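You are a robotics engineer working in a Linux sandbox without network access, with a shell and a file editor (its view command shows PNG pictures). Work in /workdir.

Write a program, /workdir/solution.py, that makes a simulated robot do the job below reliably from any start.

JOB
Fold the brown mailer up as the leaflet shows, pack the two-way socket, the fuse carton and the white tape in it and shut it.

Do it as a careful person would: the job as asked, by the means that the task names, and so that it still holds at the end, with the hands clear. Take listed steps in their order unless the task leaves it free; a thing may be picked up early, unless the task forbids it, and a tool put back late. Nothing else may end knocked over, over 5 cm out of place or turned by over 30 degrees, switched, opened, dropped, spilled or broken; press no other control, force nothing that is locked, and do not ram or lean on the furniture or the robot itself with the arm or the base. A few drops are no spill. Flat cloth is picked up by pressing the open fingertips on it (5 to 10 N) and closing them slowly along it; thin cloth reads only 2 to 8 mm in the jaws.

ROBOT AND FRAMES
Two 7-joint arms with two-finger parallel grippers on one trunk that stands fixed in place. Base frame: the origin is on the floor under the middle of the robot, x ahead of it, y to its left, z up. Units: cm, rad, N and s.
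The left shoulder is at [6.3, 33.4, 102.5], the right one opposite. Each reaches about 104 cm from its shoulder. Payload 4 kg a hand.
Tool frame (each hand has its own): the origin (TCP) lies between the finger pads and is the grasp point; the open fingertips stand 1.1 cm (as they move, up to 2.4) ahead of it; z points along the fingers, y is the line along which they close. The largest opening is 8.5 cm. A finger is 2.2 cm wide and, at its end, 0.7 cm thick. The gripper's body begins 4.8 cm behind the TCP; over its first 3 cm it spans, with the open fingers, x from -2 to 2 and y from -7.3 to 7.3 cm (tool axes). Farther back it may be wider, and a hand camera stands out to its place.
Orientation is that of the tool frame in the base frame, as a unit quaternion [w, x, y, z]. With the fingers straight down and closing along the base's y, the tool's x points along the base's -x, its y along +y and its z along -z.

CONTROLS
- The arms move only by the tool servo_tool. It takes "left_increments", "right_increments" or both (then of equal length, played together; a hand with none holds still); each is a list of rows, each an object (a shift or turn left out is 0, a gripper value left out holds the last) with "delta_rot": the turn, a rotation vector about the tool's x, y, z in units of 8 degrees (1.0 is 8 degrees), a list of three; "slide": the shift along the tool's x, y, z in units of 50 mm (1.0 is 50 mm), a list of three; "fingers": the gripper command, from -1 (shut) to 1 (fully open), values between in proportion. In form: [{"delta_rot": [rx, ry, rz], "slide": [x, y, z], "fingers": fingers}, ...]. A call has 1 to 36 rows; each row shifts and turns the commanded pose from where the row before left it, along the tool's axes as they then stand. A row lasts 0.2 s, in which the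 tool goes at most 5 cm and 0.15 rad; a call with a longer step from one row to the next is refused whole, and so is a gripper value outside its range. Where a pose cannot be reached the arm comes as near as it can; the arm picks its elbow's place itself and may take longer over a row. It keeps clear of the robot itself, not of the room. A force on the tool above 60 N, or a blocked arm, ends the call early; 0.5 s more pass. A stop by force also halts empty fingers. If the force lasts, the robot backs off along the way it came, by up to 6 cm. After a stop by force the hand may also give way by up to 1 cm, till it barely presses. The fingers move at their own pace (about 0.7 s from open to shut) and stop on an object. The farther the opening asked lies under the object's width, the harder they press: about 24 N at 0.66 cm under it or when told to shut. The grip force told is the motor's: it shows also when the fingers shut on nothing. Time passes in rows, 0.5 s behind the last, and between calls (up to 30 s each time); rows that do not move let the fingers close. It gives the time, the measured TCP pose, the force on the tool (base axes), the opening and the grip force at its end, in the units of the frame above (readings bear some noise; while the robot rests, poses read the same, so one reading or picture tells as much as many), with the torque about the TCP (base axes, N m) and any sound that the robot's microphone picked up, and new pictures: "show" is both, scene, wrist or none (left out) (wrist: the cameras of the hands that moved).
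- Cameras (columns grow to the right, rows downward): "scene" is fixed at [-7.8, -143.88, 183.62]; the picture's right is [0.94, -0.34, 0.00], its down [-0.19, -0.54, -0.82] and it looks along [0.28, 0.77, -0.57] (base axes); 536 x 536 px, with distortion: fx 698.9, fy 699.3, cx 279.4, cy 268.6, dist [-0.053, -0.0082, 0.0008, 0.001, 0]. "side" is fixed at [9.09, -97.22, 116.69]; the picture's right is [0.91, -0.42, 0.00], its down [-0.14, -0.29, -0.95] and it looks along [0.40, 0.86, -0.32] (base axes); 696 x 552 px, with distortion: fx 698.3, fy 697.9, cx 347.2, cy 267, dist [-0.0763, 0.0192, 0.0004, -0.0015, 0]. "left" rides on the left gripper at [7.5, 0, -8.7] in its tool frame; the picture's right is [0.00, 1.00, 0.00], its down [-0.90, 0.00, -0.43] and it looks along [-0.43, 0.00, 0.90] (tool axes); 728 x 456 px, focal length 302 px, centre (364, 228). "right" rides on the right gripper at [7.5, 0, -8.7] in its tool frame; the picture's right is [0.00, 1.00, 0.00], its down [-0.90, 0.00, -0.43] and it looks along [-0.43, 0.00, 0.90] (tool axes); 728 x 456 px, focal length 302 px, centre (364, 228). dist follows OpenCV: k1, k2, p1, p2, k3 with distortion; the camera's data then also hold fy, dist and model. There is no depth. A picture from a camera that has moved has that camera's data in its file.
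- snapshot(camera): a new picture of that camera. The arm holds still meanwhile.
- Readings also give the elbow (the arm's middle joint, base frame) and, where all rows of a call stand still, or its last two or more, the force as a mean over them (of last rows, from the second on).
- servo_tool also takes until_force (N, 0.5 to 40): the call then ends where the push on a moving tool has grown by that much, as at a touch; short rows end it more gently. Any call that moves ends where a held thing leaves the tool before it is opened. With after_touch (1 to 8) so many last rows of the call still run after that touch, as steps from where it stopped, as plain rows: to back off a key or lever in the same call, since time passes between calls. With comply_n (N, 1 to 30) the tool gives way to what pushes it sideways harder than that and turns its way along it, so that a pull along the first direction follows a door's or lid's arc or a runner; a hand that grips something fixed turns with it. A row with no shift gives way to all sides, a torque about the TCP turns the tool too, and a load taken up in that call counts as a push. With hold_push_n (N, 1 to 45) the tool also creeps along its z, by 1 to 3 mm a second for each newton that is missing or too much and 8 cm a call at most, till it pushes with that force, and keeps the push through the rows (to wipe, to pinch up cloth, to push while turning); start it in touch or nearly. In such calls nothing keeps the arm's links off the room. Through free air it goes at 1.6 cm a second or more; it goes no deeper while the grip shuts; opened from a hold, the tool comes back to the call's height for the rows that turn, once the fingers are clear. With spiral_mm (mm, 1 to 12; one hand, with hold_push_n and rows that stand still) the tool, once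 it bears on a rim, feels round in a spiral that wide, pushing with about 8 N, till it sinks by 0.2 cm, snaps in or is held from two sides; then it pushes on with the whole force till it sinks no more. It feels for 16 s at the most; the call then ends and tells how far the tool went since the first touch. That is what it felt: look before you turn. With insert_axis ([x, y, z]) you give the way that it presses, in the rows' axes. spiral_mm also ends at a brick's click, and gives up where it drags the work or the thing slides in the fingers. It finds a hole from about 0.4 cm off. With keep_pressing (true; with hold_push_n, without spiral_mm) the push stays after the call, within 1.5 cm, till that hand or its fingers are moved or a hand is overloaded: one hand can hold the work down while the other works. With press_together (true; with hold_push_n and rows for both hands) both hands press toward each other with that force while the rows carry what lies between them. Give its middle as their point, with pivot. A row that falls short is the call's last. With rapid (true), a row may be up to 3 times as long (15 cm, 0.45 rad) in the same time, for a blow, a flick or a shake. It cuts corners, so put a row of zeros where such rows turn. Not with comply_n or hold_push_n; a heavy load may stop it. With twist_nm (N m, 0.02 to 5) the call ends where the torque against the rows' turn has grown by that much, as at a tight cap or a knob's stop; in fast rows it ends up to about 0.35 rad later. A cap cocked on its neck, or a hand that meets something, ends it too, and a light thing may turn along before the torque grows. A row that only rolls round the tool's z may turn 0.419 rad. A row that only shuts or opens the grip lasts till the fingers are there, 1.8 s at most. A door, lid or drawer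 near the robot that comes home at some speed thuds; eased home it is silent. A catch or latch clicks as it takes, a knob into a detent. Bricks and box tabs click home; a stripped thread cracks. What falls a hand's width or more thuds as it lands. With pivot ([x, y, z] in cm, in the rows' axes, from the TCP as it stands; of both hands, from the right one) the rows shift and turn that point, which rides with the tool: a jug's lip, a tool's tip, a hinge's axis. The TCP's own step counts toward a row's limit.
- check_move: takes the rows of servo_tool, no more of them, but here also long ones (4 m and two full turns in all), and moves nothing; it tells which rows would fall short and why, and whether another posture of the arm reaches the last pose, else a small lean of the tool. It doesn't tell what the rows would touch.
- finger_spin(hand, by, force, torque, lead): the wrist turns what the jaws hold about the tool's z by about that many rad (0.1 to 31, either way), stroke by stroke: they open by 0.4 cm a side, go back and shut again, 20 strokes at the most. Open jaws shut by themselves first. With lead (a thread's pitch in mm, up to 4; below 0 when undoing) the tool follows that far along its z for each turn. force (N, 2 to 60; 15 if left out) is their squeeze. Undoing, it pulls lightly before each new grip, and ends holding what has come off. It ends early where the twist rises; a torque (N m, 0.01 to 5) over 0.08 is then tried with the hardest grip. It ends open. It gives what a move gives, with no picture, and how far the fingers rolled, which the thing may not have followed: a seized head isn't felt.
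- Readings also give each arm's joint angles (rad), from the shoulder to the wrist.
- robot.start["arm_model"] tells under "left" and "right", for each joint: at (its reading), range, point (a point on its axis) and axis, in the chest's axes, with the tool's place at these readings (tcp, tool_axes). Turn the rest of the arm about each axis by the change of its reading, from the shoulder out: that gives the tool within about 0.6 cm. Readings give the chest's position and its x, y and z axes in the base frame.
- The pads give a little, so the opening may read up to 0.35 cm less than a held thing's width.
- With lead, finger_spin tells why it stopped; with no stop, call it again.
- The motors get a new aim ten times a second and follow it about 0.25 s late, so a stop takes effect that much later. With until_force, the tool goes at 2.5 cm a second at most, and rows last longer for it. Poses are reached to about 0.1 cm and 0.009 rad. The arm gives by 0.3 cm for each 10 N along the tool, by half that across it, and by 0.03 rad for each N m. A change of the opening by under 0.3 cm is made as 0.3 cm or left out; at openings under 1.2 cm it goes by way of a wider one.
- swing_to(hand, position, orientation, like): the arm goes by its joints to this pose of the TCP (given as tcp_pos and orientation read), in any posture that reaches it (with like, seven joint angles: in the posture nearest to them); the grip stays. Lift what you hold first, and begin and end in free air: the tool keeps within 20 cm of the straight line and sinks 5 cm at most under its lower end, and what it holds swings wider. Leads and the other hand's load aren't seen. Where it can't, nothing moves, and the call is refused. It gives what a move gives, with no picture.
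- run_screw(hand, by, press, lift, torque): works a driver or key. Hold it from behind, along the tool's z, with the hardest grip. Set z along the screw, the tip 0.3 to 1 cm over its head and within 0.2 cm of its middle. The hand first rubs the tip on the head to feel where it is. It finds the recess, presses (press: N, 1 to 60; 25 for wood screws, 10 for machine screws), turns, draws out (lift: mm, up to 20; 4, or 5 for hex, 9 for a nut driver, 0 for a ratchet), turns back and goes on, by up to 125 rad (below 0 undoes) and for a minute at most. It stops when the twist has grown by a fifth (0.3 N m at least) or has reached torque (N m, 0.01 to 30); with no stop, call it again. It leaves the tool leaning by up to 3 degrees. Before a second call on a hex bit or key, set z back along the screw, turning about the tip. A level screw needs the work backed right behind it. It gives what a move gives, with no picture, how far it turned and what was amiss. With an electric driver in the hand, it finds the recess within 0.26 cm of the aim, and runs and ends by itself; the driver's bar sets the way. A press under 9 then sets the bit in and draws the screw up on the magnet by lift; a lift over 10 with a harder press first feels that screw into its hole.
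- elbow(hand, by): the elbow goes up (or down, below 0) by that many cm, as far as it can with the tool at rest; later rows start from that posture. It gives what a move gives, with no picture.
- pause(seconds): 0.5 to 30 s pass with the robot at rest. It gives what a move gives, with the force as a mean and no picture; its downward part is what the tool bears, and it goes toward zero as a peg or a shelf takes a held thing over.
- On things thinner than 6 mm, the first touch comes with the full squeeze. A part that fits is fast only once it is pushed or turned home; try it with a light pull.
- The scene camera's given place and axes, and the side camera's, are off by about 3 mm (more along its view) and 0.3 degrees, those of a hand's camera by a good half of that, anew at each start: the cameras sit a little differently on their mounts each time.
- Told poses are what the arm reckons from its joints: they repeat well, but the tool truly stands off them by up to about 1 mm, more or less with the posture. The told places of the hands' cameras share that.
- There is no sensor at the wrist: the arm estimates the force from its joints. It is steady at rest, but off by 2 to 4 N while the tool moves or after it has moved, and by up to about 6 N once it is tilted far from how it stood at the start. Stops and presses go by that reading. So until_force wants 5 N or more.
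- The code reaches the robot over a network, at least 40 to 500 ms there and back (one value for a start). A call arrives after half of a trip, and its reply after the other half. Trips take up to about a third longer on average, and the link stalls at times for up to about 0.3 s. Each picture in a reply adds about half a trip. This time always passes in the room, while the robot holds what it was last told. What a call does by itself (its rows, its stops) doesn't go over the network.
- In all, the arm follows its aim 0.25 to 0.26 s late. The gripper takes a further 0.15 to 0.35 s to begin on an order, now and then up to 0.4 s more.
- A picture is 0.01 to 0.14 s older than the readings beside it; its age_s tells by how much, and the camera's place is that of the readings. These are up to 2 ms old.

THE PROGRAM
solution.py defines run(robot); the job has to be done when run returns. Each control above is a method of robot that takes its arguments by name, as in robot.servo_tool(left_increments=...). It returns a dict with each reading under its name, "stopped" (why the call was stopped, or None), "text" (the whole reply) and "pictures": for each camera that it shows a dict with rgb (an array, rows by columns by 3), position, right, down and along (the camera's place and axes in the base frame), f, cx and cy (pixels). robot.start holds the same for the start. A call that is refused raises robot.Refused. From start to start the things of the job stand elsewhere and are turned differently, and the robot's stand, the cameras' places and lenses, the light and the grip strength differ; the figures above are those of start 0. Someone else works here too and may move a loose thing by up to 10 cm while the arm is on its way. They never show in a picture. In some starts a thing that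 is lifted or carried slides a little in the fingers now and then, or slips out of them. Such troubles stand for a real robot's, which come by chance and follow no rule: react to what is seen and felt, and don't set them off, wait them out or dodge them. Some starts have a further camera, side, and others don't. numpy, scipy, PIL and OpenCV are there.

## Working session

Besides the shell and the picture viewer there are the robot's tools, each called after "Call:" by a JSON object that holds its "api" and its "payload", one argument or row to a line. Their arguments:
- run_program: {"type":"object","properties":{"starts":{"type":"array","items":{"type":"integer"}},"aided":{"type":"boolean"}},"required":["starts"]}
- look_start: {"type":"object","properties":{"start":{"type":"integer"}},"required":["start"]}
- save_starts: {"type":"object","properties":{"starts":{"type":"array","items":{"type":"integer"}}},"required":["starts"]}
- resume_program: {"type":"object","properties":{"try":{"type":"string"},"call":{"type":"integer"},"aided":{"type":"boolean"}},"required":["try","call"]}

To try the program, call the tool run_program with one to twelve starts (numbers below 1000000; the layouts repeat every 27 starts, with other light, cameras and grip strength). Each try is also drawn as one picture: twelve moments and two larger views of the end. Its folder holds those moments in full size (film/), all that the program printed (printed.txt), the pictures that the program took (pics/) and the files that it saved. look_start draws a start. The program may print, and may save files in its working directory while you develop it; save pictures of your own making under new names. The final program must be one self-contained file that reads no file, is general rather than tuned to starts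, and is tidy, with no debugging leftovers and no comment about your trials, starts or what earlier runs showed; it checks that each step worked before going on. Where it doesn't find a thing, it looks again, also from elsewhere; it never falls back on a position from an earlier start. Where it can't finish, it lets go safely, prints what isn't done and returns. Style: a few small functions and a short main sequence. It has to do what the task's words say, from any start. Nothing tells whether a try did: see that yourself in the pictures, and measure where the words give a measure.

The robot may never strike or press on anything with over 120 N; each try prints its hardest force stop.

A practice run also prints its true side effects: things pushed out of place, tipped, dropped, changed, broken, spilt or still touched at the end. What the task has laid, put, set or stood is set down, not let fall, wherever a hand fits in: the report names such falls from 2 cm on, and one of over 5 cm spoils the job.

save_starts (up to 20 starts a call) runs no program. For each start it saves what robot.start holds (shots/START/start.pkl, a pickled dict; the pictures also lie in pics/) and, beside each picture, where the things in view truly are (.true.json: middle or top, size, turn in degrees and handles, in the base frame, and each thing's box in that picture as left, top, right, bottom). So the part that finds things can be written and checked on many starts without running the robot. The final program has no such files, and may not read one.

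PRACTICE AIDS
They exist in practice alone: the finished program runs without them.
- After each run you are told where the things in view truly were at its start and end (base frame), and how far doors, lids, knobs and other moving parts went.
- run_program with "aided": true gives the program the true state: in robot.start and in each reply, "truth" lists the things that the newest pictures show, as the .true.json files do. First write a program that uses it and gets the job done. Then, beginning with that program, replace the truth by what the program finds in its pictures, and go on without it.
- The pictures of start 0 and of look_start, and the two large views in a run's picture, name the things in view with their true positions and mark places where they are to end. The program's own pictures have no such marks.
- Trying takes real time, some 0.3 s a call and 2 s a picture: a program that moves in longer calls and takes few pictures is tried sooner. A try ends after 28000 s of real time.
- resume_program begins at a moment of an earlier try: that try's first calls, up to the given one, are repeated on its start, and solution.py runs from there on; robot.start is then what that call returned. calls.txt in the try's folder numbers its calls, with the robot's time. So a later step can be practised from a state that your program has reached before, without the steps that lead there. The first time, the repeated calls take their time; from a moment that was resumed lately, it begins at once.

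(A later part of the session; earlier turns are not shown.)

```bash
cd /workdir; cat dev/p4_fold.py
```

```text
# ---------------------------------------------------------------- folding

def jaw(u, v, z, lean, heading, opening):
    """The pose that puts the inner tip edge of one finger (the one at heading - 90) on a point."""
    p = pose(u, v, z, lean, heading, opening)
    p[:3] -= opening / 2 * axes_of(p)[:, 1]
    return p


def aimed(back, closing, heading_near):
    """Lean and heading of a hand whose body lies toward `back` and which closes about along `closing`."""
    z = -vec(*back) / np.linalg.norm(back)
    y = vec(*closing) - z * (z @ closing)
    y /= np.linalg.norm(y)
    p = pose_of(np.zeros(3), np.c_[np.cross(y, z), y, z], heading_near, 0)
    return p[3:5], p[5]


def arc(first, last, step=8):
    return np.linspace(first, last, int(np.ceil(abs(last - first) / step)) + 1)


class Job:
    """The hands, the mailer's frame and the angles at which its creases rest."""

    def __init__(self, robot):
        self.robot, self.arms = robot, Arms(robot)
        self.box, self.room, self.items, self.angles, self.held = None, None, {}, {}, {}

    def go(self, side, *poses, **options):
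        return self.arms.go(side, *[self.box.place(side, p) for p in poses], **options)

    def both(self, ways, **options):
        return self.arms.move({side: [self.box.place(side, p) for p in way] for side, way in ways.items()}, **options)

    def view(self, side):
        return View(self.robot.snapshot(camera=HANDS[side])["pictures"][HANDS[side]], self.arms.told[side][6])

    def look(self):
        """Pictures of the mailer from both sides."""
        for side in HANDS:
            self.park(side, None)
        self.both({side: [pose(27, -3, 20, heading=0), pose(21, 0, 28, (18, 0), 0)] for side in HANDS})
        views = [self.view(side) for side in HANDS]
        self.both({side: [pose(27, -3, 20, heading=0)] for side in HANDS})
        return views

    def wait(self, seconds):
        self.arms.reply = self.robot.pause(seconds=seconds)

    def hold(self, side, p, depth=1.6, via=()):
        """Presses the card onto the table, without a sideways push."""
        touch = shifted(p, dz=CARD + 1.1 * sin(np.hypot(*p[3:5])))
        self.go(side, *via, shifted(touch, dz=8), shifted(touch, dz=0.8))
        self.go(side, shifted(touch, dz=-depth), step=0.6)
        push = self.arms.reading(side, "force")
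        self.arms.go(side, shifted(self.arms.told[side], *0.06 * push[:2]))
        self.held[side] = touch

    def park(self, side, heading, opening=0):
        """Takes a hand out beside the box, where it has room to turn."""
        now = self.box.unplace(side, self.arms.told[side])
        self.go(side, pose(27, now[1], max(now[2], 10), now[3:5] * (0.5, 0), min(now[5], 245), now[6]),
                pose(27, -3, 12, (0, 0), np.clip(now[5], 150, 240), opening))
        self.arms.unflip(side)
        if heading is not None:
            self.go(side, pose(27, -3, 12, (0, 0), heading, opening))

    def let_go(self, side, height=8):
        touch = self.held.pop(side)
        touch[6] = min(1.2 * touch[6], 8.5)
        self.go(side, touch, shifted(touch, dz=1.5), shifted(touch, dz=height))


def prise_up(job, side, crease, out, width, overlap, angle):
    """Lifts a flat panel's edge by the friction of a pad pushed against it, so that it keeps a gap."""
    way = vec(cos(out), sin(out))

    def pad(reach, z):
        return jaw(*(vec(*crease) + way * reach), z - 0.05, way * (3.5 + 2 * min(z, 5.5)), out + 90, 8.5)
    outward = job.box.points((side * way[0], way[1], 0)) - job.box.origin
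    job.go(side, shifted(pad(width + 1.2, 0), dz=8), shifted(pad(width + 1.2, 0), dz=0.8))
    job.go(side, *[shifted(pad(reach, 0), dz=-0.2) for reach in (width + 1.2, width - overlap)], step=0.4)
    held_back = job.arms.lag(side) @ outward
    job.go(side, *[pad(width * cos(a) - overlap, width * sin(a)) for a in arc(0, angle, 5)], step=0.3)
    job.wait(3)
    job.go(side, pad(width * cos(angle) + 0.3, width * sin(angle)), pad(width + 1.2, width * sin(angle)), step=0.6)
    print('prise', f'{held_back - overlap:.2f}')
    if held_back < 0.2:
        raise Failed("the finger missed a panel's edge")
    job.box = Frame(*(job.box.origin + (held_back - overlap) * outward), job.box.yaw)


def fold_front(job):
    def pad(a, r=5.2):
        return jaw(7.5, -WALL_V - r * cos(a) - 0.15 * sin(a), 0.15 + r * sin(a) - 0.15 * cos(a), (0, -22), 0, 3)
    job.hold(-1, pose(1.6, 3, 0, (0, 22), 90, 8.5), depth=1.3)
    prise_up(job, 1, (2.6, -WALL_V), -90, 6.3, 1.15, 33)
    job.angles["front"] = 12
    job.go(1, pad(12, 7.6), pad(3, 7.4))
    job.go(1, pad(3, 6), pad(12, 5.6), pad(26, 5.5), pad(42, 5.3), *map(pad, arc(50, 130)), step=0.7)
    job.go(1, *map(pad, arc(130, 158)), step=0.2)
    job.angles["front"] = 147
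    job.wait(10)
    job.go(1, *map(pad, arc(158, 80)), step=1)
    job.angles["front"] = 89
    job.go(1, shifted(pad(80), dz=4), pose(20, -2, 12, heading=45, opening=8.5))
    job.let_go(-1)
    job.park(-1, 90, 8.5)
    job.park(1, 240)


def raise_back(job):
    """Gets a finger under the lid, by way of its wing, and swings lid and back wall up."""
    def under(u, z, lean=58):
        return jaw(u, 18.6, z, (lean, 0), 90, 8.5)

    def carrying(a, u=8.6):
        rise, way = (np.interp(a, (12, 50, 90, 130), y) for y in ((14, 20, 30, 32), (90, 65, 85, 105)))
        lean, heading = aimed((cos(rise), sin(rise) * cos(way), sin(rise) * sin(way)), (0, sin(a), -cos(a)), 90 + a)
        return jaw(u, WALL_V + 12.6 * cos(a), 12.6 * sin(a), lean, heading, 8.5)
    job.hold(1, pose(6, 18.7, 0, (4, 0), 270), depth=1.4)
    prise_up(job, -1, (WING_U, 18.7), 0, 5.5, 0.65, 34)
    job.angles["wing", -1] = 13
    job.let_go(1, 10)
    job.hold(1, pose(2, 0.5, 0, (0, -16), 270, 8.5), depth=1.1)
    job.go(-1, under(16, 4), under(15.2, 1))
    job.go(-1, under(15.2, 0.65), under(13.2, 0.65), under(12, 1.5, 63), carrying(11.5, 10.5), carrying(12), step=0.5)
    job.go(-1, *map(carrying, arc(12, 99)), step=1.2)
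    job.angles.update(back=97, lid=6)
    job.wait(8)
    job.go(-1, *map(carrying, arc(99, 46)), step=1.5)
    job.angles.update(back=55, lid=0)
    job.go(-1, carrying(46, 18))


def set_back(job):
    """Bends the back wall far over, so that it springs back to upright."""
    def behind(a, u=7):
        r = np.interp(a, (60, 100), (9.5, 5.7))
        back = [np.interp(a, (50, 90, 140), y) for y in ((0.84, 0.8, 0.45), (0.44, 0.2, 0), (0.32, 0.56, 0.9))]
        normal = vec(0, sin(a), -cos(a))
        lean, heading = aimed(back, np.cross(vec(0, sin(min(a, 100)), -cos(min(a, 100))), back), 90)
        axes = axes_of(pose(0, 0, 0, lean, heading))
        gap = 0.15 + 1.1 * abs(axes[:, 0] @ normal) + 0.62 * abs(axes[:, 1] @ normal)
        return pose(*(vec(u, WALL_V + r * cos(a), 0.15 + r * sin(a)) + gap * normal), lean, heading)
    job.let_go(1, 10)
    job.hold(1, pose(18.5, 0, 0, (12, 0), 0, 8.5), depth=1.3, via=[pose(18, -4, 12, (12, 0), 180, 8.5)])
    job.go(-1, behind(45, 20), behind(45, 16))
    job.go(-1, behind(45), *map(behind, arc(52, 130)), step=0.8)
    job.go(-1, *map(behind, arc(130, 160)), step=0.2)
    job.angles.update(back=149, lid=0)
    job.wait(10)
    job.go(-1, *map(behind, arc(160, 78)), step=1)
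    job.angles.update(back=88, lid=0)
    job.go(-1, behind(78, 22))
    job.let_go(1, 10)


def on_lid(lid, u, along, inward):
    """A point (or, less on_lid(lid, 0, 0, 0), a direction) given along the lid and inward from it."""
    return vec(u, WALL_V - along * sin(lid) - inward * cos(lid), HINGE_Z + along * cos(lid) - inward * sin(lid))


def lid_pose(lid, tip, back, closing, heading_near, opening):
    hinge = on_lid(lid, 0, 0, 0)
    return pose(*on_lid(lid, *tip), *aimed(on_lid(lid, *back) - hinge, on_lid(lid, *closing) - hinge, heading_near), opening)


def on_wing(a, lid, opening=0, out=0, slant=24):
    """The pose that pinches a wing of the lid by its faces; it comes `slant` degrees off the lid's length."""
    way = vec(cos(a), 0, sin(a))
    back = way * sin(slant) + vec(0, cos(slant), 0)
    return lid_pose(lid, vec(WING_U, 7, 0) + 3 * way + out * back, back, (sin(a), 0, -cos(a)), 180 - a, opening)


def nudge_front(job):
    def against(gap):
        return pose(7.8, -WALL_V - 1.2 - gap, 4.6, (63, 0), 90)
    job.go(-1, shifted(against(2), dx=10), against(2))
    job.go(-1, against(-0.3), against(2), step=0.4)
    job.go(-1, shifted(against(2), dx=14))


def lean_lid(job):
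    """Straightens the wing that was lifted and leans the lid back, out of the way of the side walls."""
    def wing(k, opening=0, out=0):
        return on_wing(-22 * k, -36 * k, opening, out, 50)
    job.go(-1, shifted(wing(0, 5, 7), dx=6), wing(0, 5, 7))
    job.go(-1, wing(0, 5), wing(0), wing(0), step=2)
    job.go(-1, *map(wing, np.linspace(0, 1, 6)), step=0.4)
    job.wait(6)
    job.go(-1, *map(wing, np.linspace(1, 0.5, 4)), shifted(wing(0.5), dy=-0.6), step=0.5)
    job.angles.update({("wing", -1): -6, "lid": -15})
    job.go(-1, wing(0.4, 3), wing(0.4, 3, 7), shifted(wing(0.4, 3, 7), dx=6), step=2)


def fold_ears(job, side):
    def beside(end, a):
        gap = 0.15 + 1.1 * abs(cos(a)) + 0.31 * abs(sin(a))
        way = np.interp(a, (40, 110), (0, -18)) if end > 0 else 0
        return pose(EAR_U + 3.8 * cos(a) + gap * sin(a), end * (WALL_V - 3.8 * sin(a) + gap * cos(a)), 2.8,
                    (63 * cos(way), 63 * sin(way)), 90 + way)
    job.park(-side, 240, 4)
    job.park(side, 90)
    job.hold(-side, pose(2, -0.7, 0, (0, 0), 270, 4), depth=1.0, via=[pose(2, -2, 12, (0, 0), 270, 4)])
    for end, name in ((1, "back ear"), (-1, "front ear")):
        start = shifted(beside(end, 0), dy=4.2 * end, dz=0.8)
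        job.go(side, shifted(start, dx=9, dz=5), shifted(start, dx=2, dz=2))
        job.go(side, start, *[beside(end, a) for a in arc(0, 155)], step=0.8)
        job.angles[name, side] = 150
        job.wait(10)
        job.go(side, *[beside(end, a) for a in arc(155, 75)], step=1)
        job.angles[name, side] = 89
        job.go(side, shifted(beside(end, 75), dx=8, dz=3))
    if side < 0:
        nudge_front(job)
        lean_lid(job)
    job.let_go(-side, 12)


LID_X = 53


def fold_side(job, side):
    """Raises the outer wall, rolls the inner wall over it and pinches the two, while the other hand presses."""
    def finger(u, z, lean, heading=180, opening=0):
        return jaw(u, -0.8, z, (lean, 0), min(heading, 270 - 0.4 * lean), opening)

    def raising(a):
        r, lean = np.interp(a, (8, 80), (11.3, 10.8)), np.interp(a, (8, 80), (50, 30))
        return finger(SIDE_U + r * cos(a), r * sin(a), lean, np.interp(a, (20, 75), (180, 270)),
                      np.interp(a, (70, 100), (0, 5.4)))

    def rolling(a):
        lean = np.interp(a, (65, 110, 150), (26, 16, 0))
        gap = 0.15 + 0.65 * max(cos(a + lean), 0)
        u, z = 9.7 - 4.5 * sin(a) + gap * cos(a), 7.1 + 4.5 * cos(a) + gap * sin(a)
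        return finger(u, z, lean, 270, (np.interp(a, (65, 90), (11.2, 10.0)) - u) / cos(lean))

    def pinching(opening, z=3.1):
        return pose(9.5 - max(opening - 1, 0) / 2, -0.2, z, (0, -28), 270, opening)

    def pressing(u, z):
        return pose(-u, 2.8, z, (57, -13), 257)
    job.park(side, 90, 8.5)
    job.park(-side, 240)
    job.hold(-side, pose(3.1, -0.8, 0, (0, 0), 270), depth=1.2, via=[pose(3.1, -2, 12, (0, 0), 270)])
    prise_up(job, side, (16.5, -0.8), 0, 6.45, 0.9, 56)
    job.angles.update({("top", side): 2, ("inner", side): 26})
    job.park(side, 180)
    job.go(side, finger(25, 4, 50), finger(24, 1, 50))
    job.go(side, finger(21.3, 1, 50), *map(raising, arc(8, 100)), step=1)
    job.angles.update({("outer", side): 80, ("top", side): 10, ("inner", side): 48})
    job.go(side, *map(rolling, arc(65, 150)), step=0.5)
    job.angles.update({("outer", side): 90, ("top", side): 55, ("inner", side): 125})
    job.go(side, pinching(2.4), pinching(0.7), step=0.5)
    job.let_go(-side, 10)
    job.go(-side, pressing(2, 11), pressing(9.75, 8.2))
    job.both({side: [pinching(0.7, 2.5)], -side: [pressing(9.7, 5.7)]}, step=0.12)
    job.go(-side, pressing(9.7, 7.8), pressing(9.3, 7.8), pressing(9.3, 5.7), step=0.25)
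    job.wait(2)
    job.angles.update({("top", side): 90, ("inner", side): 90})
    job.go(-side, pressing(9.75, 8.2), pressing(2, 11), pose(3, -2, 12, (20, 0), 255))
    job.go(side, pinching(0.7))
    if side < 0:
        job.box = Frame(LID_X, job.box.origin[1], job.box.origin[2], -90)
        job.go(side, pinching(0.7), step=0.6)
    job.go(side, shifted(pinching(1), opening=3))
    job.go(side, pose(9.5, -2, 10, (0, -10), 270, 3))
    job.park(side, 240)


def on_front(opening, out=0):
    return pose(-4 + out * sin(45), -WALL_V, 4.3 + out * cos(45), (45, 0), 180, opening)


def pinch_front(job, side):
    """Holds the box by the far half of its front wall, which also squares it up."""
    job.park(side, 180, 3.5)
    job.go(side, pose(22, -9, 13, (20, 0), 180, 3.5), shifted(on_front(3.5, 6), dx=4, dy=-4, dz=2), on_front(3.5, 6), on_front(3.5))
    job.go(side, on_front(0), on_front(0), step=0.3)


def leave_front(job, side):
    job.go(side, on_front(2.5), on_front(2.5), on_front(2.5, 6), shifted(on_front(2.5, 6), dx=4, dy=-4, dz=2), pose(22, -9, 13, (20, 0), 180, 2.5), step=2)


def fold_tuck(job):
    def grip(a, lid, opening=0, out=0):
        tip = (6.0 + out, LID + 3.5 * cos(a), 3.5 * sin(a))
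        return lid_pose(lid, tip, (1, 0.15 * cos(a), 0.15 * sin(a)), (0, -sin(a), cos(a)), a + lid, opening)
    job.go(1, shifted(grip(0, -12, 5.5, 12), dy=-8), grip(0, -12, 5.5, 9))
    job.go(1, grip(0, -12, 5.5), grip(0, -12), grip(0, -12), step=2)
    job.angles.update(lid=2, tuck=60)
    job.go(1, *[grip(a, -12 + a / 5) for a in arc(0, 108)], step=0.5)
    job.wait(4)
    job.go(1, *[grip(a, a / 5 - 12) for a in arc(108, 63)], step=0.6)
    job.angles.update(lid=0, tuck=63)
    job.go(1, grip(63, 0, 2.5), grip(63, 0, 2.5), grip(63, 0, 2.5, 10), step=2)


def fold_wing(job, side):
    """One finger sweeps the wing round, the other backs the lid."""
    def sweep(a, r=4.2):
        gap = 0.15 + max(0.65 * cos(a), 1.3 * cos(a) - 0.65 * sin(a), 0)
        front = WALL_V - r * sin(a) + gap * cos(a)
        rear = max(front, WALL_V + np.interp(a, (85, 115), (1.3, 0.15)))
        return pose(WING_U + r * cos(a) + gap * sin(a), (front + rear) / 2, HINGE_Z + 4.6, (78, 0), 180, rear - front)
    start = shifted(sweep(0), dy=1.8)
    job.park(side, 180)
    job.go(side, shifted(start, dx=10, dy=-4), shifted(start, dx=5))
    job.go(side, start, *map(sweep, arc(0, 157)), step=0.5)
    job.angles["wing", side] = 155
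    job.wait(10)
    job.go(side, *map(sweep, arc(157, 75)), step=0.6)
    job.angles["wing", side] = 93
    job.go(side, shifted(sweep(75), dx=10))


def shut_lid(job, side=-1):
    """One finger swings the lid down, the other steers the tuck in behind the front wall."""
    def pushing(lid, opening=8.5, gap=0):
        return jaw(*on_lid(lid, 1, LID - 3.6, -0.15 - gap), (0, 0), 0, -opening) * vec(1, 1, 1, 1, 1, 1, -1)

    def astride(lid, tuck, r=3.9):
        rear = on_lid(lid, 1, LID - r, -0.15)
        front = on_lid(lid, 1, LID + r * cos(tuck) + 0.15 * sin(tuck), r * sin(tuck) - 0.15 * cos(tuck))
        return pose(*(rear + front) / 2, (0, 90 - lid - tuck / 2), 0, np.linalg.norm(rear - front))
    job.park(side, 0, 8.5)
    job.go(side, shifted(pushing(0, gap=1.5), dx=18, dz=8), shifted(pushing(0, gap=1.5), dz=8))
    job.go(side, pushing(0, gap=1.5), pushing(0, gap=0.5), step=2)
    for lid in (16, 32, 50):
        job.angles.update(lid=lid)
        job.go(side, pushing(lid - 8), pushing(lid), step=0.5)
    job.go(side, astride(50, 63), step=0.6)
    job.go(side, *[astride(50, t) for t in arc(63, 121)], step=0.3)
    job.angles.update(tuck=113)
    job.angles.update(lid=67)
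    job.go(side, *[astride(a, 121) for a in arc(50, 66)], step=0.3)
    job.go(side, pushing(66, 7.5), step=0.4)
    job.angles.update(lid=90, tuck=90)
    job.go(side, *[pushing(a, 7.5) for a in arc(66, 91)], step=0.3, until_force=20)
    job.wait(10)
    job.go(side, shifted(pushing(90, 7.5), dz=6), step=0.3)
    job.park(side, 60)
    job.let_go(-side)
    job.park(-side, 60)


def lid_steps(job):
    job.park(1, 0, 5.5)
    pinch_front(job, -1)
    fold_tuck(job)
    fold_wing(job, 1)
    leave_front(job, -1)
    job.park(-1, 180)
    pinch_front(job, 1)
    fold_wing(job, -1)
    leave_front(job, 1)
    job.park(1, 15)
    job.hold(1, pose(10.4, -0.5, 5.9, (22, 0), 15), depth=1.3)
    shut_lid(job)
```

```bash
cd /workdir; cat dev/p5_lay.py dev/p6_pack.py; echo ------; cat dev/dbg.py dev/d5.py dev/t10.py
```

```text
# ---------------------------------------------------------------- making room

FOLD_X, PIVOT_V = 44, 4.2
UPRIGHT_REACH, FULL_REACH = 69.5, 85
GRIP_Z, CARRY = {SOCKET: 0.65, CARTON: 0.65, TAPE: 0.95}, 2.7
HAND_ROOM = [(-25.5, 25.5, -13, 13), (-30.3, 30.3, -5, 4.5), (-33, 0, 13, 29), (0, 10, -19, 0), (-18, 18, 0, 29)]


def rectangle(u0, u1, v0, v1):
    return vec((u0, v0, 0), (u1, v0, 0), (u1, v1, 0), (u0, v1, 0))


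def stand_by(job):
    job.arms.move({side: [pose(38, -46 * side, 104, heading=0)] for side in HANDS})


def survey(job, spread=24):
    """Pictures of the whole workplace."""
    views = []
    for x, lean in ((48, 0), (55, -28)):
        job.arms.move({side: [pose(x, -spread * side, 110, (lean, 0), 0)] for side in HANDS})
        views += [job.view(side) for side in HANDS]
    stand_by(job)
    return views


def find_items(views, names, allowed):
    return {name: item for name in names if (item := find_item(views, name, allowed=allowed))}


class Scene:
    """The blank, the items, the table's top and the room that other things leave on it."""

    def __init__(self, views):
        grid = WORKPLACE
        self.blank = find_blank(views)
        if not self.blank:
            raise Failed("the flat mailer is not in sight")
        covered = grid.distance(grid.cover(outlines(self.blank, {}))) < 1.5
        bare = np.max([cv2.blur(view.on(view.table, grid, 0), (3, 3)) for view in views], 0) > 0.5
        bare = grid.distance(grid.distance(~bare) > 1) < 1.1
        labels = cv2.connectedComponents(np.uint8(bare | covered))[1]
        bare &= labels == grid.at(labels, self.blank.origin)
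        hull = cv2.convexHull(np.c_[grid.x[bare], grid.y[bare]].astype(np.float32))[:, 0]
        self.inside = grid.distance(np.pad(~grid.cover([hull])[1:-1, 1:-1], 1, constant_values=True))
        self.near_edge = grid.x[(self.inside > 0) & (np.abs(grid.y) < 10)].min()
        self.items = find_items(views, SIZES, self.inside > 0)
        for name in SIZES:
            if name not in self.items:
                raise Failed(f"the {name} is not in sight")
            covered |= grid.away(self.items[name].origin) < 5.5
        others = (self.inside > 1.2) & ~bare & ~covered
        self.room = grid.distance(others & (cv2.blur(np.float32(others), (3, 3)) > 0.7))


def read_scene(job):
    for spread in (24, 16, 32):
        try:
            return Scene(survey(job, spread))
        except Failed as error:
            trouble = error
    raise trouble


def swept(frames):
    return WORKPLACE.cover([frame.points(folded(name, {})) for frame in frames for name in PANELS])


def plan_way(scene):
    """The frames through which the blank slides to a place where it can be folded, lid away from the robot."""
    start = scene.blank
    turn, least = wrap(-90 - start.yaw), min(0.8, scene.room[swept([start])].min())
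    for x in np.arange(max(FOLD_X, scene.near_edge + 8), scene.near_edge + 7, -0.5):
        if scene.room[swept([Frame(x, 0, TABLE, -90)])].min() < 1.5:
            continue
        for bulge in (0, 3, 6, 9):
            way = []
            for k in np.linspace(0, 1, 12 + int(abs(turn) / 4)):
                pivot = (1 - k) * start.points((0, PIVOT_V, 0)) + k * vec(x + PIVOT_V, 0, TABLE)
                about = Frame(pivot[0] - bulge * sin(180 * k), *pivot[1:], -90 - (1 - k) * turn)
                way.append(Frame(*about.points((0, -PIVOT_V, 0)), about.yaw))
            if scene.room[swept(way)].min() >= least:
                return way
    raise Failed("there is no room to fold the mailer")


def hover_pose(job, side, name, item, also):
    """A hand over an item, its camera on the side with more room. Far off, it leans about its closing line."""
    def camera_room(heading):
        camera = item.origin[:2] + 8 * vec(cos(heading), sin(heading))
        return min(WORKPLACE.at(job.room, camera), camera[0] - 15, 12) - abs(heading - bearing) / 90
    far, bearing = job.arms.from_shoulder(side, item.origin)
    yaw, opening = bearing if name == TAPE else item.yaw, SIZES[name][1] + 2.4
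    if far > UPRIGHT_REACH and abs(wrap(yaw - bearing, 180)) > 45:
        yaw, opening = yaw + 90, 8.5
    bearings = vec(bearing, *[job.arms.from_shoulder(side, point)[1] for point in also])
    headings = [bearing + wrap(yaw + half - bearing) for half in (0, 180)]
    heading = max((h for h in headings if np.abs(h - bearings).max() < 155), key=camera_room)
    lean = max(far - UPRIGHT_REACH, 0) / -0.6 / cos(heading - bearing) * vec(cos(heading), sin(heading))
    return pose(*item.origin[:2], TABLE + 9, lean, heading, opening)


def corner_way(start, goal, z):
    """From above one place to above another, keeping near the robot, clear of what stands at the back."""
    far, near = (start, goal) if start[0] > goal[0] else (goal, start)
    return [vec(*start[:2], z, *start[3:]), vec(near[0], far[1], z, *near[3:]), vec(*goal[:2], z, *goal[3:])]


def pick(job, side, name, also=()):
    """Takes an item off the table after a close look. False if it is not there or not held."""
    arms = job.arms
    for _ in range(4):
        item = job.items[name]
        hover = hover_pose(job, side, name, item, also)
        if np.linalg.norm(arms.told[side][:2] - hover[:2]) > 12 or abs(arms.told[side][5] - hover[5]) > 30:
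            arms.go(side, *corner_way(arms.told[side], hover, TABLE + 16))
        arms.go(side, hover)
        seen = find_item([job.view(side)], name, Grid(hover[:2] - 16, hover[:2] + 16, 0.25))
        if not seen or arms.from_shoulder(side, seen.origin)[0] > FULL_REACH:
            return False
        job.items[name], turn = seen, 0 if name == TAPE else wrap(seen.yaw - item.yaw, 180)
        if np.linalg.norm(seen.origin - item.origin) > 1.2 or abs(turn) > 10:
            continue
        height = max(GRIP_Z[name], 0.15 + 1.1 * sin(np.hypot(*hover[3:5])))
        grip = pose(*seen.origin[:2], TABLE + height, hover[3:5], hover[5] + turn, hover[6])
        arms.go(side, shifted(grip, dz=2.8))
        if arms.go(side, grip, step=0.5, until_force=9):
            arms.go(side, *[shifted(grip, opening=0)] * 4)
            if arms.reading(side, "width") > 1.2 and arms.go(side, shifted(grip, dz=CARRY, opening=0), step=1, carrying=True):
                return True
        arms.go(side, *[shifted(arms.told[side], opening=hover[6])] * 4)
    return False


def set_down(job, side, p, gap=1.0):
    """Lowers what is held until it stands, and lets go of it."""
    arms = job.arms
    width = float(arms.reading(side, "width"))
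    if not arms.go(side, shifted(p, dz=-0.1), step=0.4, carrying=True, until_force=7):
        p = arms.told[side]
    arms.go(side, *[shifted(p, opening=min(max(width, 2) + gap, 8.5))] * 5)
    arms.go(side, shifted(arms.told[side], dz=4), step=1.5)


def find_spot(job, scene, name, keep_out):
    """A hand, and a place out of the way to which it can take the item."""
    grid, item = WORKPLACE, scene.items[name]
    margins = [keep_out - np.hypot(*SIZES[name][:2]) / 2 * (0.75 if name == TAPE else 1) - 0.7,
               scene.room - 7, scene.inside - 2.5, grid.x - 27]
    margins += [grid.away(other.origin) - 9 for other in scene.items.values() if other is not item]
    sides = sorted(HANDS, key=lambda side: job.arms.from_shoulder(side, item.origin)[0])
    for side in sides:
        far = grid.away(job.arms.kinematics[side].points[1])
        margin = np.min(margins + [67 - far, far - 28], 0)
        if job.arms.from_shoulder(side, item.origin)[0] < FULL_REACH and margin.max() > 0:
            cell = np.unravel_index(np.argmax(np.minimum(margin, 0.8) - grid.away(item.origin) / 1e3), far.shape)
            return side, vec(grid.x[cell], grid.y[cell])
    return sides[0], min((scene.blank.points((0, v, 0))[:2] for v in (0, 9, 18)), key=lambda p: abs(p[0] - 40) + abs(p[1]))


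def move_item(job, scene, name, keep_out):
    side, spot = find_spot(job, scene, name, keep_out)
    if pick(job, side, name, [spot]):
        held = job.arms.told[side]
        goal = vec(*spot, held[2] - CARRY, *held[3:])
        if job.arms.go(side, *corner_way(held, goal, held[2]), step=2, carrying=True):
            set_down(job, side, goal, 1.6)
    job.arms.go(side, shifted(job.arms.told[side], dz=8, opening=6))
    job.arms.go(side, *corner_way(job.arms.told[side], pose(38, -46 * side, 0, heading=0), TABLE + 20))


def slide_blank(job, way):
    """Pushes the blank along its way, as far as a fingertip in each of two opposite corners can take it."""
    def slant(frame, corner):
        x, y, _ = frame.points((16 * corner[0], 6.5 * corner[1], 0)) - frame.origin
        return abs(np.degrees(np.arctan2(x, -y)))

    def usable(corner):
        slants = np.maximum.accumulate([slant(frame, corner) for frame in way])
        return np.sum(slants < 72), -slants[-1]

    def fingertip(frame, side, z, gap=0):
        along, across = abs(sin(frame.yaw)), abs(cos(frame.yaw))
        u, v = 14.75 + 1.1 * along + 0.65 * across + gap, 5.8 + 1.1 * across + 0.65 * along + gap
        return pose(*frame.points((side * corner[0] * u, side * corner[1] * v, z)), heading=-90 * side)
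    corner = max([(1, 1), (1, -1), (-1, 1), (-1, -1)], key=usable)
    way = way[:usable(corner)[0]]
    job.arms.move({side: [fingertip(way[0], side, 24, 1), fingertip(way[0], side, 13, 1)] for side in HANDS})
    start, _ = fit_mailer([job.view(side) for side in HANDS], way[0], {})
    if np.linalg.norm(start.origin - way[0].origin) > 1.5 or abs(start.yaw - way[0].yaw) > 4:
        return
    job.arms.move({side: [fingertip(start, side, 1.2, 1)] for side in HANDS})
    job.arms.move({side: [fingertip(start, side, 0, 1), fingertip(start, side, 0)] for side in HANDS}, step=0.5)
    job.arms.move({side: [fingertip(frame, side, 0) for frame in way[1:]] for side in HANDS}, step=1)
    job.arms.move({side: [fingertip(way[-1], side, 0.3, 1), fingertip(way[-1], side, 8, 1)] for side in HANDS}, step=2)
    job.box = way[-1]


def lay_out(job):
    """Takes the items out of the way and slides the blank to where it is folded."""
    arms = job.arms
    arms.move({side: [pose(*arms.told[side][:2], 110, heading=arms.told[side][5])] for side in HANDS})
    for side in sorted(HANDS, key=lambda side: abs(arms.told[side][1])):
        arms.swing(side, pose(48, -24 * side, 110, heading=0))
    for _ in range(16):
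        scene = read_scene(job)
        job.room, job.items, way = scene.room, scene.items, plan_way(scene)
        keep_out = WORKPLACE.distance(swept(way) | WORKPLACE.cover([way[-1].points(rectangle(*r)) for r in HAND_ROOM]))
        in_the_way = [name for name, item in scene.items.items()
                      if WORKPLACE.at(keep_out, item.origin) < np.hypot(*SIZES[name][:2]) / 2 * (0.75 if name == TAPE else 1)
                      or min(arms.from_shoulder(side, item.origin)[0] for side in HANDS) > UPRIGHT_REACH - 0.5]
        if in_the_way:
            move_item(job, scene, in_the_way[0], keep_out)
        elif job.box and np.linalg.norm(scene.blank.origin - job.box.origin) < 1 and job.box.yaw == -90 \
                and abs(wrap(scene.blank.yaw + 90)) < 2:
            return
        else:
            slide_blank(job, way)
            stand_by(job)
    raise Failed("the mailer could not be laid out")


# ---------------------------------------------------------------- packing

SLOTS = {SOCKET: 1, CARTON: -1, TAPE: 0}


def put_in(job, side, name):
    """Takes the held item over the wall, sets it down and pushes it aside, short of where the lid's wing comes."""
    def inside(u, z, opening=0):
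        return pose(side * SLOTS[name] * u, 0.3, z, heading=270, opening=opening)
    u, _, z, _, _, heading, _ = job.box.unplace(side, job.arms.told[side])
    low, high = [shifted(inside(2.8, height), dy=-11.8) for height in (z, 8.3 + GRIP_Z[name])]
    way = [pose(u, -5, z, heading=heading), pose(24, -5, z, heading=heading), pose(24, -5, z, heading=240),
           pose(15, -11.5, z, heading=255), low, high, inside(2.8, high[2]), inside(2.8, 2.6 + GRIP_Z[name])]
    if not job.go(side, *way, step=2, carrying=True):
        return False
    set_down(job, side, job.box.place(side, inside(2.8, CARD + GRIP_Z[name])), 0.8 if SLOTS[name] else 0.6)
    if SLOTS[name]:
        job.go(side, inside(0, 5), inside(-1, 5), inside(-1, 1))
        job.go(side, inside(6.25 - SIZES[name][1], 1), inside(1.5, 1), step=0.6)
    job.go(side, inside(0, 10, job.arms.told[side][6]))
    return True


def pack(job, name):
    for _ in range(5):
        side = min(HANDS, key=lambda side: job.arms.from_shoulder(side, job.items[name].origin)[0])
        job.park(side, None, 6)
        if pick(job, side, name) and put_in(job, side, name):
            job.go(side, pose(0, 0, 12, heading=270))
            seen = find_item([job.view(side)], name, Grid(job.box.origin[:2] - 14, job.box.origin[:2] + 14, 0.25), CARD)
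            print(name, seen and (job.box.local(seen.origin), seen.yaw))
            job.park(side, None)
            return
        job.arms.go(side, shifted(job.arms.told[side], dz=10, opening=5))
        job.park(side, None)
        job.items[name] = find_item(survey(job), name)
    raise Failed(f"the {name} is not packed")
------

# ---- development only
np.set_printoptions(precision=2,suppress=True,linewidth=200)
class Dbg:
    T={}; last=set(); fresh=set(); box=None; quiet=False; angles={}; dry=False; tag=''
def note(r):
    if 'truth' in r:
        Dbg.fresh=set()
        for t in r['truth']:
            n=t['name'].replace('brown mailer ',''); Dbg.T[n]=t; Dbg.fresh.add(n)
def true_box():
    m=Dbg.T['brown mailer']; yaw=m['yaw']
    return Frame(*m['centre'][:2],72.0,yaw)
ABBR={'lid':'lid','tuck flap':'tuck','left lid wing':'lwing','right lid wing':'rwing'}
def state():
    if not Dbg.T: return ''
    m=Dbg.T['brown mailer']; b=Dbg.box or true_box()
    o=[f"{ABBR.get(n,''.join(w[0] for w in n.split()))}={t['now']:.0f}" for n,t in sorted(Dbg.T.items()) if 'now' in t and n in Dbg.fresh and abs(t['now'])>1.5]
    c=b.local(m['centre'])
    return f"M({c[0]:.1f},{c[1]:.1f}) y{wrap(m['yaw']-b.yaw):.0f}"+(f" tilt{m['tilt']}" if m['tilt'] else '')+' '+' '.join(o)
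_move=Arms.move
def dmove(self,ways,step=4.0,tag='',**k):
    Dbg.tag=tag; ok=_move(self,ways,step,**k); note(self.reply)
    R=turn3((0,0,1),(Dbg.box.yaw if Dbg.box else -90))
    if not ok: print('  !!',[l[:220] for l in self.reply['text'].split('\n') if 'out of reach' in l or 'stopped' in l])
    snd=[l for l in self.reply['text'].split('\n') if 'sound' in l or 'click' in l or 'thud' in l]
    st=state(); new=[w for w in st.split() if w not in Dbg.last]; Dbg.last={w for w in Dbg.last if w.split('=')[0].split('(')[0].rstrip('-0123456789') not in [x.split('=')[0].split('(')[0].rstrip('-0123456789') for x in new]}|set(new)
    big=max(np.linalg.norm(self.reading(s,'force')) for s in ways)>5
    if (not Dbg.quiet and (new or big)) or tag or snd:
        o=[]
        for s in ways:
            e=(self.measured(s)[:3]-ways[s][-1][:3])@R; F=self.reading(s,'force')@R
            o.append(f"{HANDS[s][0]} e({e[0]:.2f},{e[1]:.2f},{e[2]:.2f}) F({F[0]:.0f},{F[1]:.0f},{F[2]:.0f})"+(f" w{float(self.reading(s,'width')):.2f}" if ways[s][-1][6]<8.4 and float(self.reading(s,'width'))>0.05 else ''))
        print(f"#{Dbg.n}",tag,*o,*new,*snd)
    return ok
Arms.move=dmove
def snap(arms,*cams):
    for c in cams:
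        r=arms.robot.snapshot(camera=c); note(r)
    print('snap',state())
def joints(arms): print('q',arms.reading(-1,'joint angles'),arms.reading(1,'joint angles'))
import pickle,os
class Replay:
    def __init__(s,robot):
        s.r=robot; s.Refused=robot.Refused; s.log=[]; s.old=[]; s.f=open('replies.pkl','wb')
        if RESUME:
            f=open(f'/workdir/runs/{RESUME[0]}/replies.pkl','rb')
            s.old=[pickle.load(f) for _ in range(RESUME[1]+1)]
            s.start=s.old.pop(0); Dbg.mute=True
        else: s.start=robot.start
        s.n=0; s.keep(s.start)
    def keep(s,r): pickle.dump(r,s.f); s.f.flush()
    def __getattr__(s,name):
        def call(**k):
            s.n+=1
            if s.old: r=s.old.pop(0)
            else:
                Dbg.mute=False
                try: r=getattr(s.r,name)(**k)
                except s.Refused as e: r={'refused':str(e)}
            s.keep(r); Dbg.n=s.n
            if 'refused' in r: raise s.Refused(r['refused'])
            note(r)
            return r
        return call
Dbg.mute=False; Dbg.n=0
_print=print
def print(*a,**k):
    if not Dbg.mute: _print(*a,**k)

def assume(**a):
    for k,v in a.items():
        k=k.replace('_',' '); Dbg.angles[(k[2:],1 if k[0]=='r' else -1) if k[1]==' ' else k]=v

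# ---- dev tracing
def trace(name,fmt):
    f=globals()[name]
    def g(*a,**k):
        try: r=f(*a,**k)
        except Failed as e: print(f'#{Dbg.n}',name,'FAILED',e); raise
        try: print(f'#{Dbg.n}',name,fmt(r,*a,**k))
        except Exception as e: print(name,'fmt',e)
        return r
    globals()[name]=g
def fr(f): return 'None' if f is None else f'({f.origin[0]:.1f},{f.origin[1]:.1f},{f.yaw:.0f})'
def err(f,name):
    if name not in Dbg.T or f is None: return ''
    t=Dbg.T[name]; return f" e({f.origin[0]-t['centre'][0]:.2f},{f.origin[1]-t['centre'][1]:.2f},{0 if name==TAPE else wrap(f.yaw-t['yaw'],180):.1f})"
trace('read_scene',lambda s,job:fr(s.blank)+err(s.blank,'brown mailer')+f' edge {s.near_edge:.0f} '+' '.join(n[:4]+fr(i) for n,i in s.items.items()))
trace('pick',lambda r,job,side,name,*a,**k:f'{HANDS[side]} {name} {r} w={float(job.arms.reading(side,"width")):.2f}')
trace('find_spot',lambda r,*a:f'{r[0]} {r[1].round()}')
trace('slide_blank',lambda r,job,way:fr(way[0])+fr(way[-1])+fr(job.box))
def measure(job,label,use=False):
    V=job.look(); f=fit_mailer(V,job.box,job.angles); c=cover(V,f,job.angles)
    print(f'#{Dbg.n} LOOK',label,'fit',err(f,'brown mailer'),'box',err(job.box,'brown mailer'),f'{c[0]/c[1]:.2f}',state())
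    if use: job.box=f
    Dbg.box=job.box
def go_dry():
    global lay_out,find_item,fit_mailer,cover
    Job.view=lambda s,side:s.robot.snapshot(camera='x')
    def lay_out(job):
        job.arms.move({s:[pose(*job.arms.told[s][:2],110,heading=job.arms.told[s][5])] for s in HANDS})
        for s in sorted(HANDS,key=lambda s:abs(job.arms.told[s][1])): job.arms.swing(s,pose(48,-24*s,110,heading=0))
        stand_by(job); job.box=Dbg.box=Frame(float(os.environ.get('X',44)),0,72,-90); job.room=WORKPLACE.x*0+20
        job.items={SOCKET:Frame(67,-23,72,float(os.environ.get('Y',100))),CARTON:Frame(50,-35,72,-60),TAPE:Frame(70,37,72,0)}; Dbg.job=job
    find_item=lambda v,n,*a,**k:Dbg.job.items[n]
    fit_mailer=lambda v,f,a:f
    cover=lambda *a:(1,1)
    import inspect
    exec(inspect.getsource(prise_up).replace('held_back < 0.2','False').replace('(held_back - overlap) * outward','0'),globals())
def run(robot):
    if Dbg.dry: go_dry()
    job=Job(robot); Dbg.angles=job.angles; Dbg.quiet=True
    try:
        lay_out(job); measure(job,'flat')
        job.park(-1,90,8.5); job.park(1,0,8.5)
        fold_front(job); measure(job,'front')
        job.park(-1,90,8.5); job.park(1,240)
        raise_back(job); set_back(job); measure(job,'back')
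        fold_ears(job,1); measure(job,'rears'); fold_ears(job,-1); measure(job,'lears')
        fold_side(job,1); measure(job,'rside'); fold_side(job,-1); measure(job,'lside',True)
        job.room=np.minimum(job.room,WORKPLACE.distance(WORKPLACE.cover(outlines(job.box,job.angles))))
        for n in SIZES: pack(job,n)
        measure(job,'packed',True)
        lid_steps(job); measure(job,'shut')
    except (Failed,robot.Refused) as e: (_print if Dbg.dry else print)('FAILED',e); snap(job.arms,'scene')
    print('t',job.arms.reply['t'])
```

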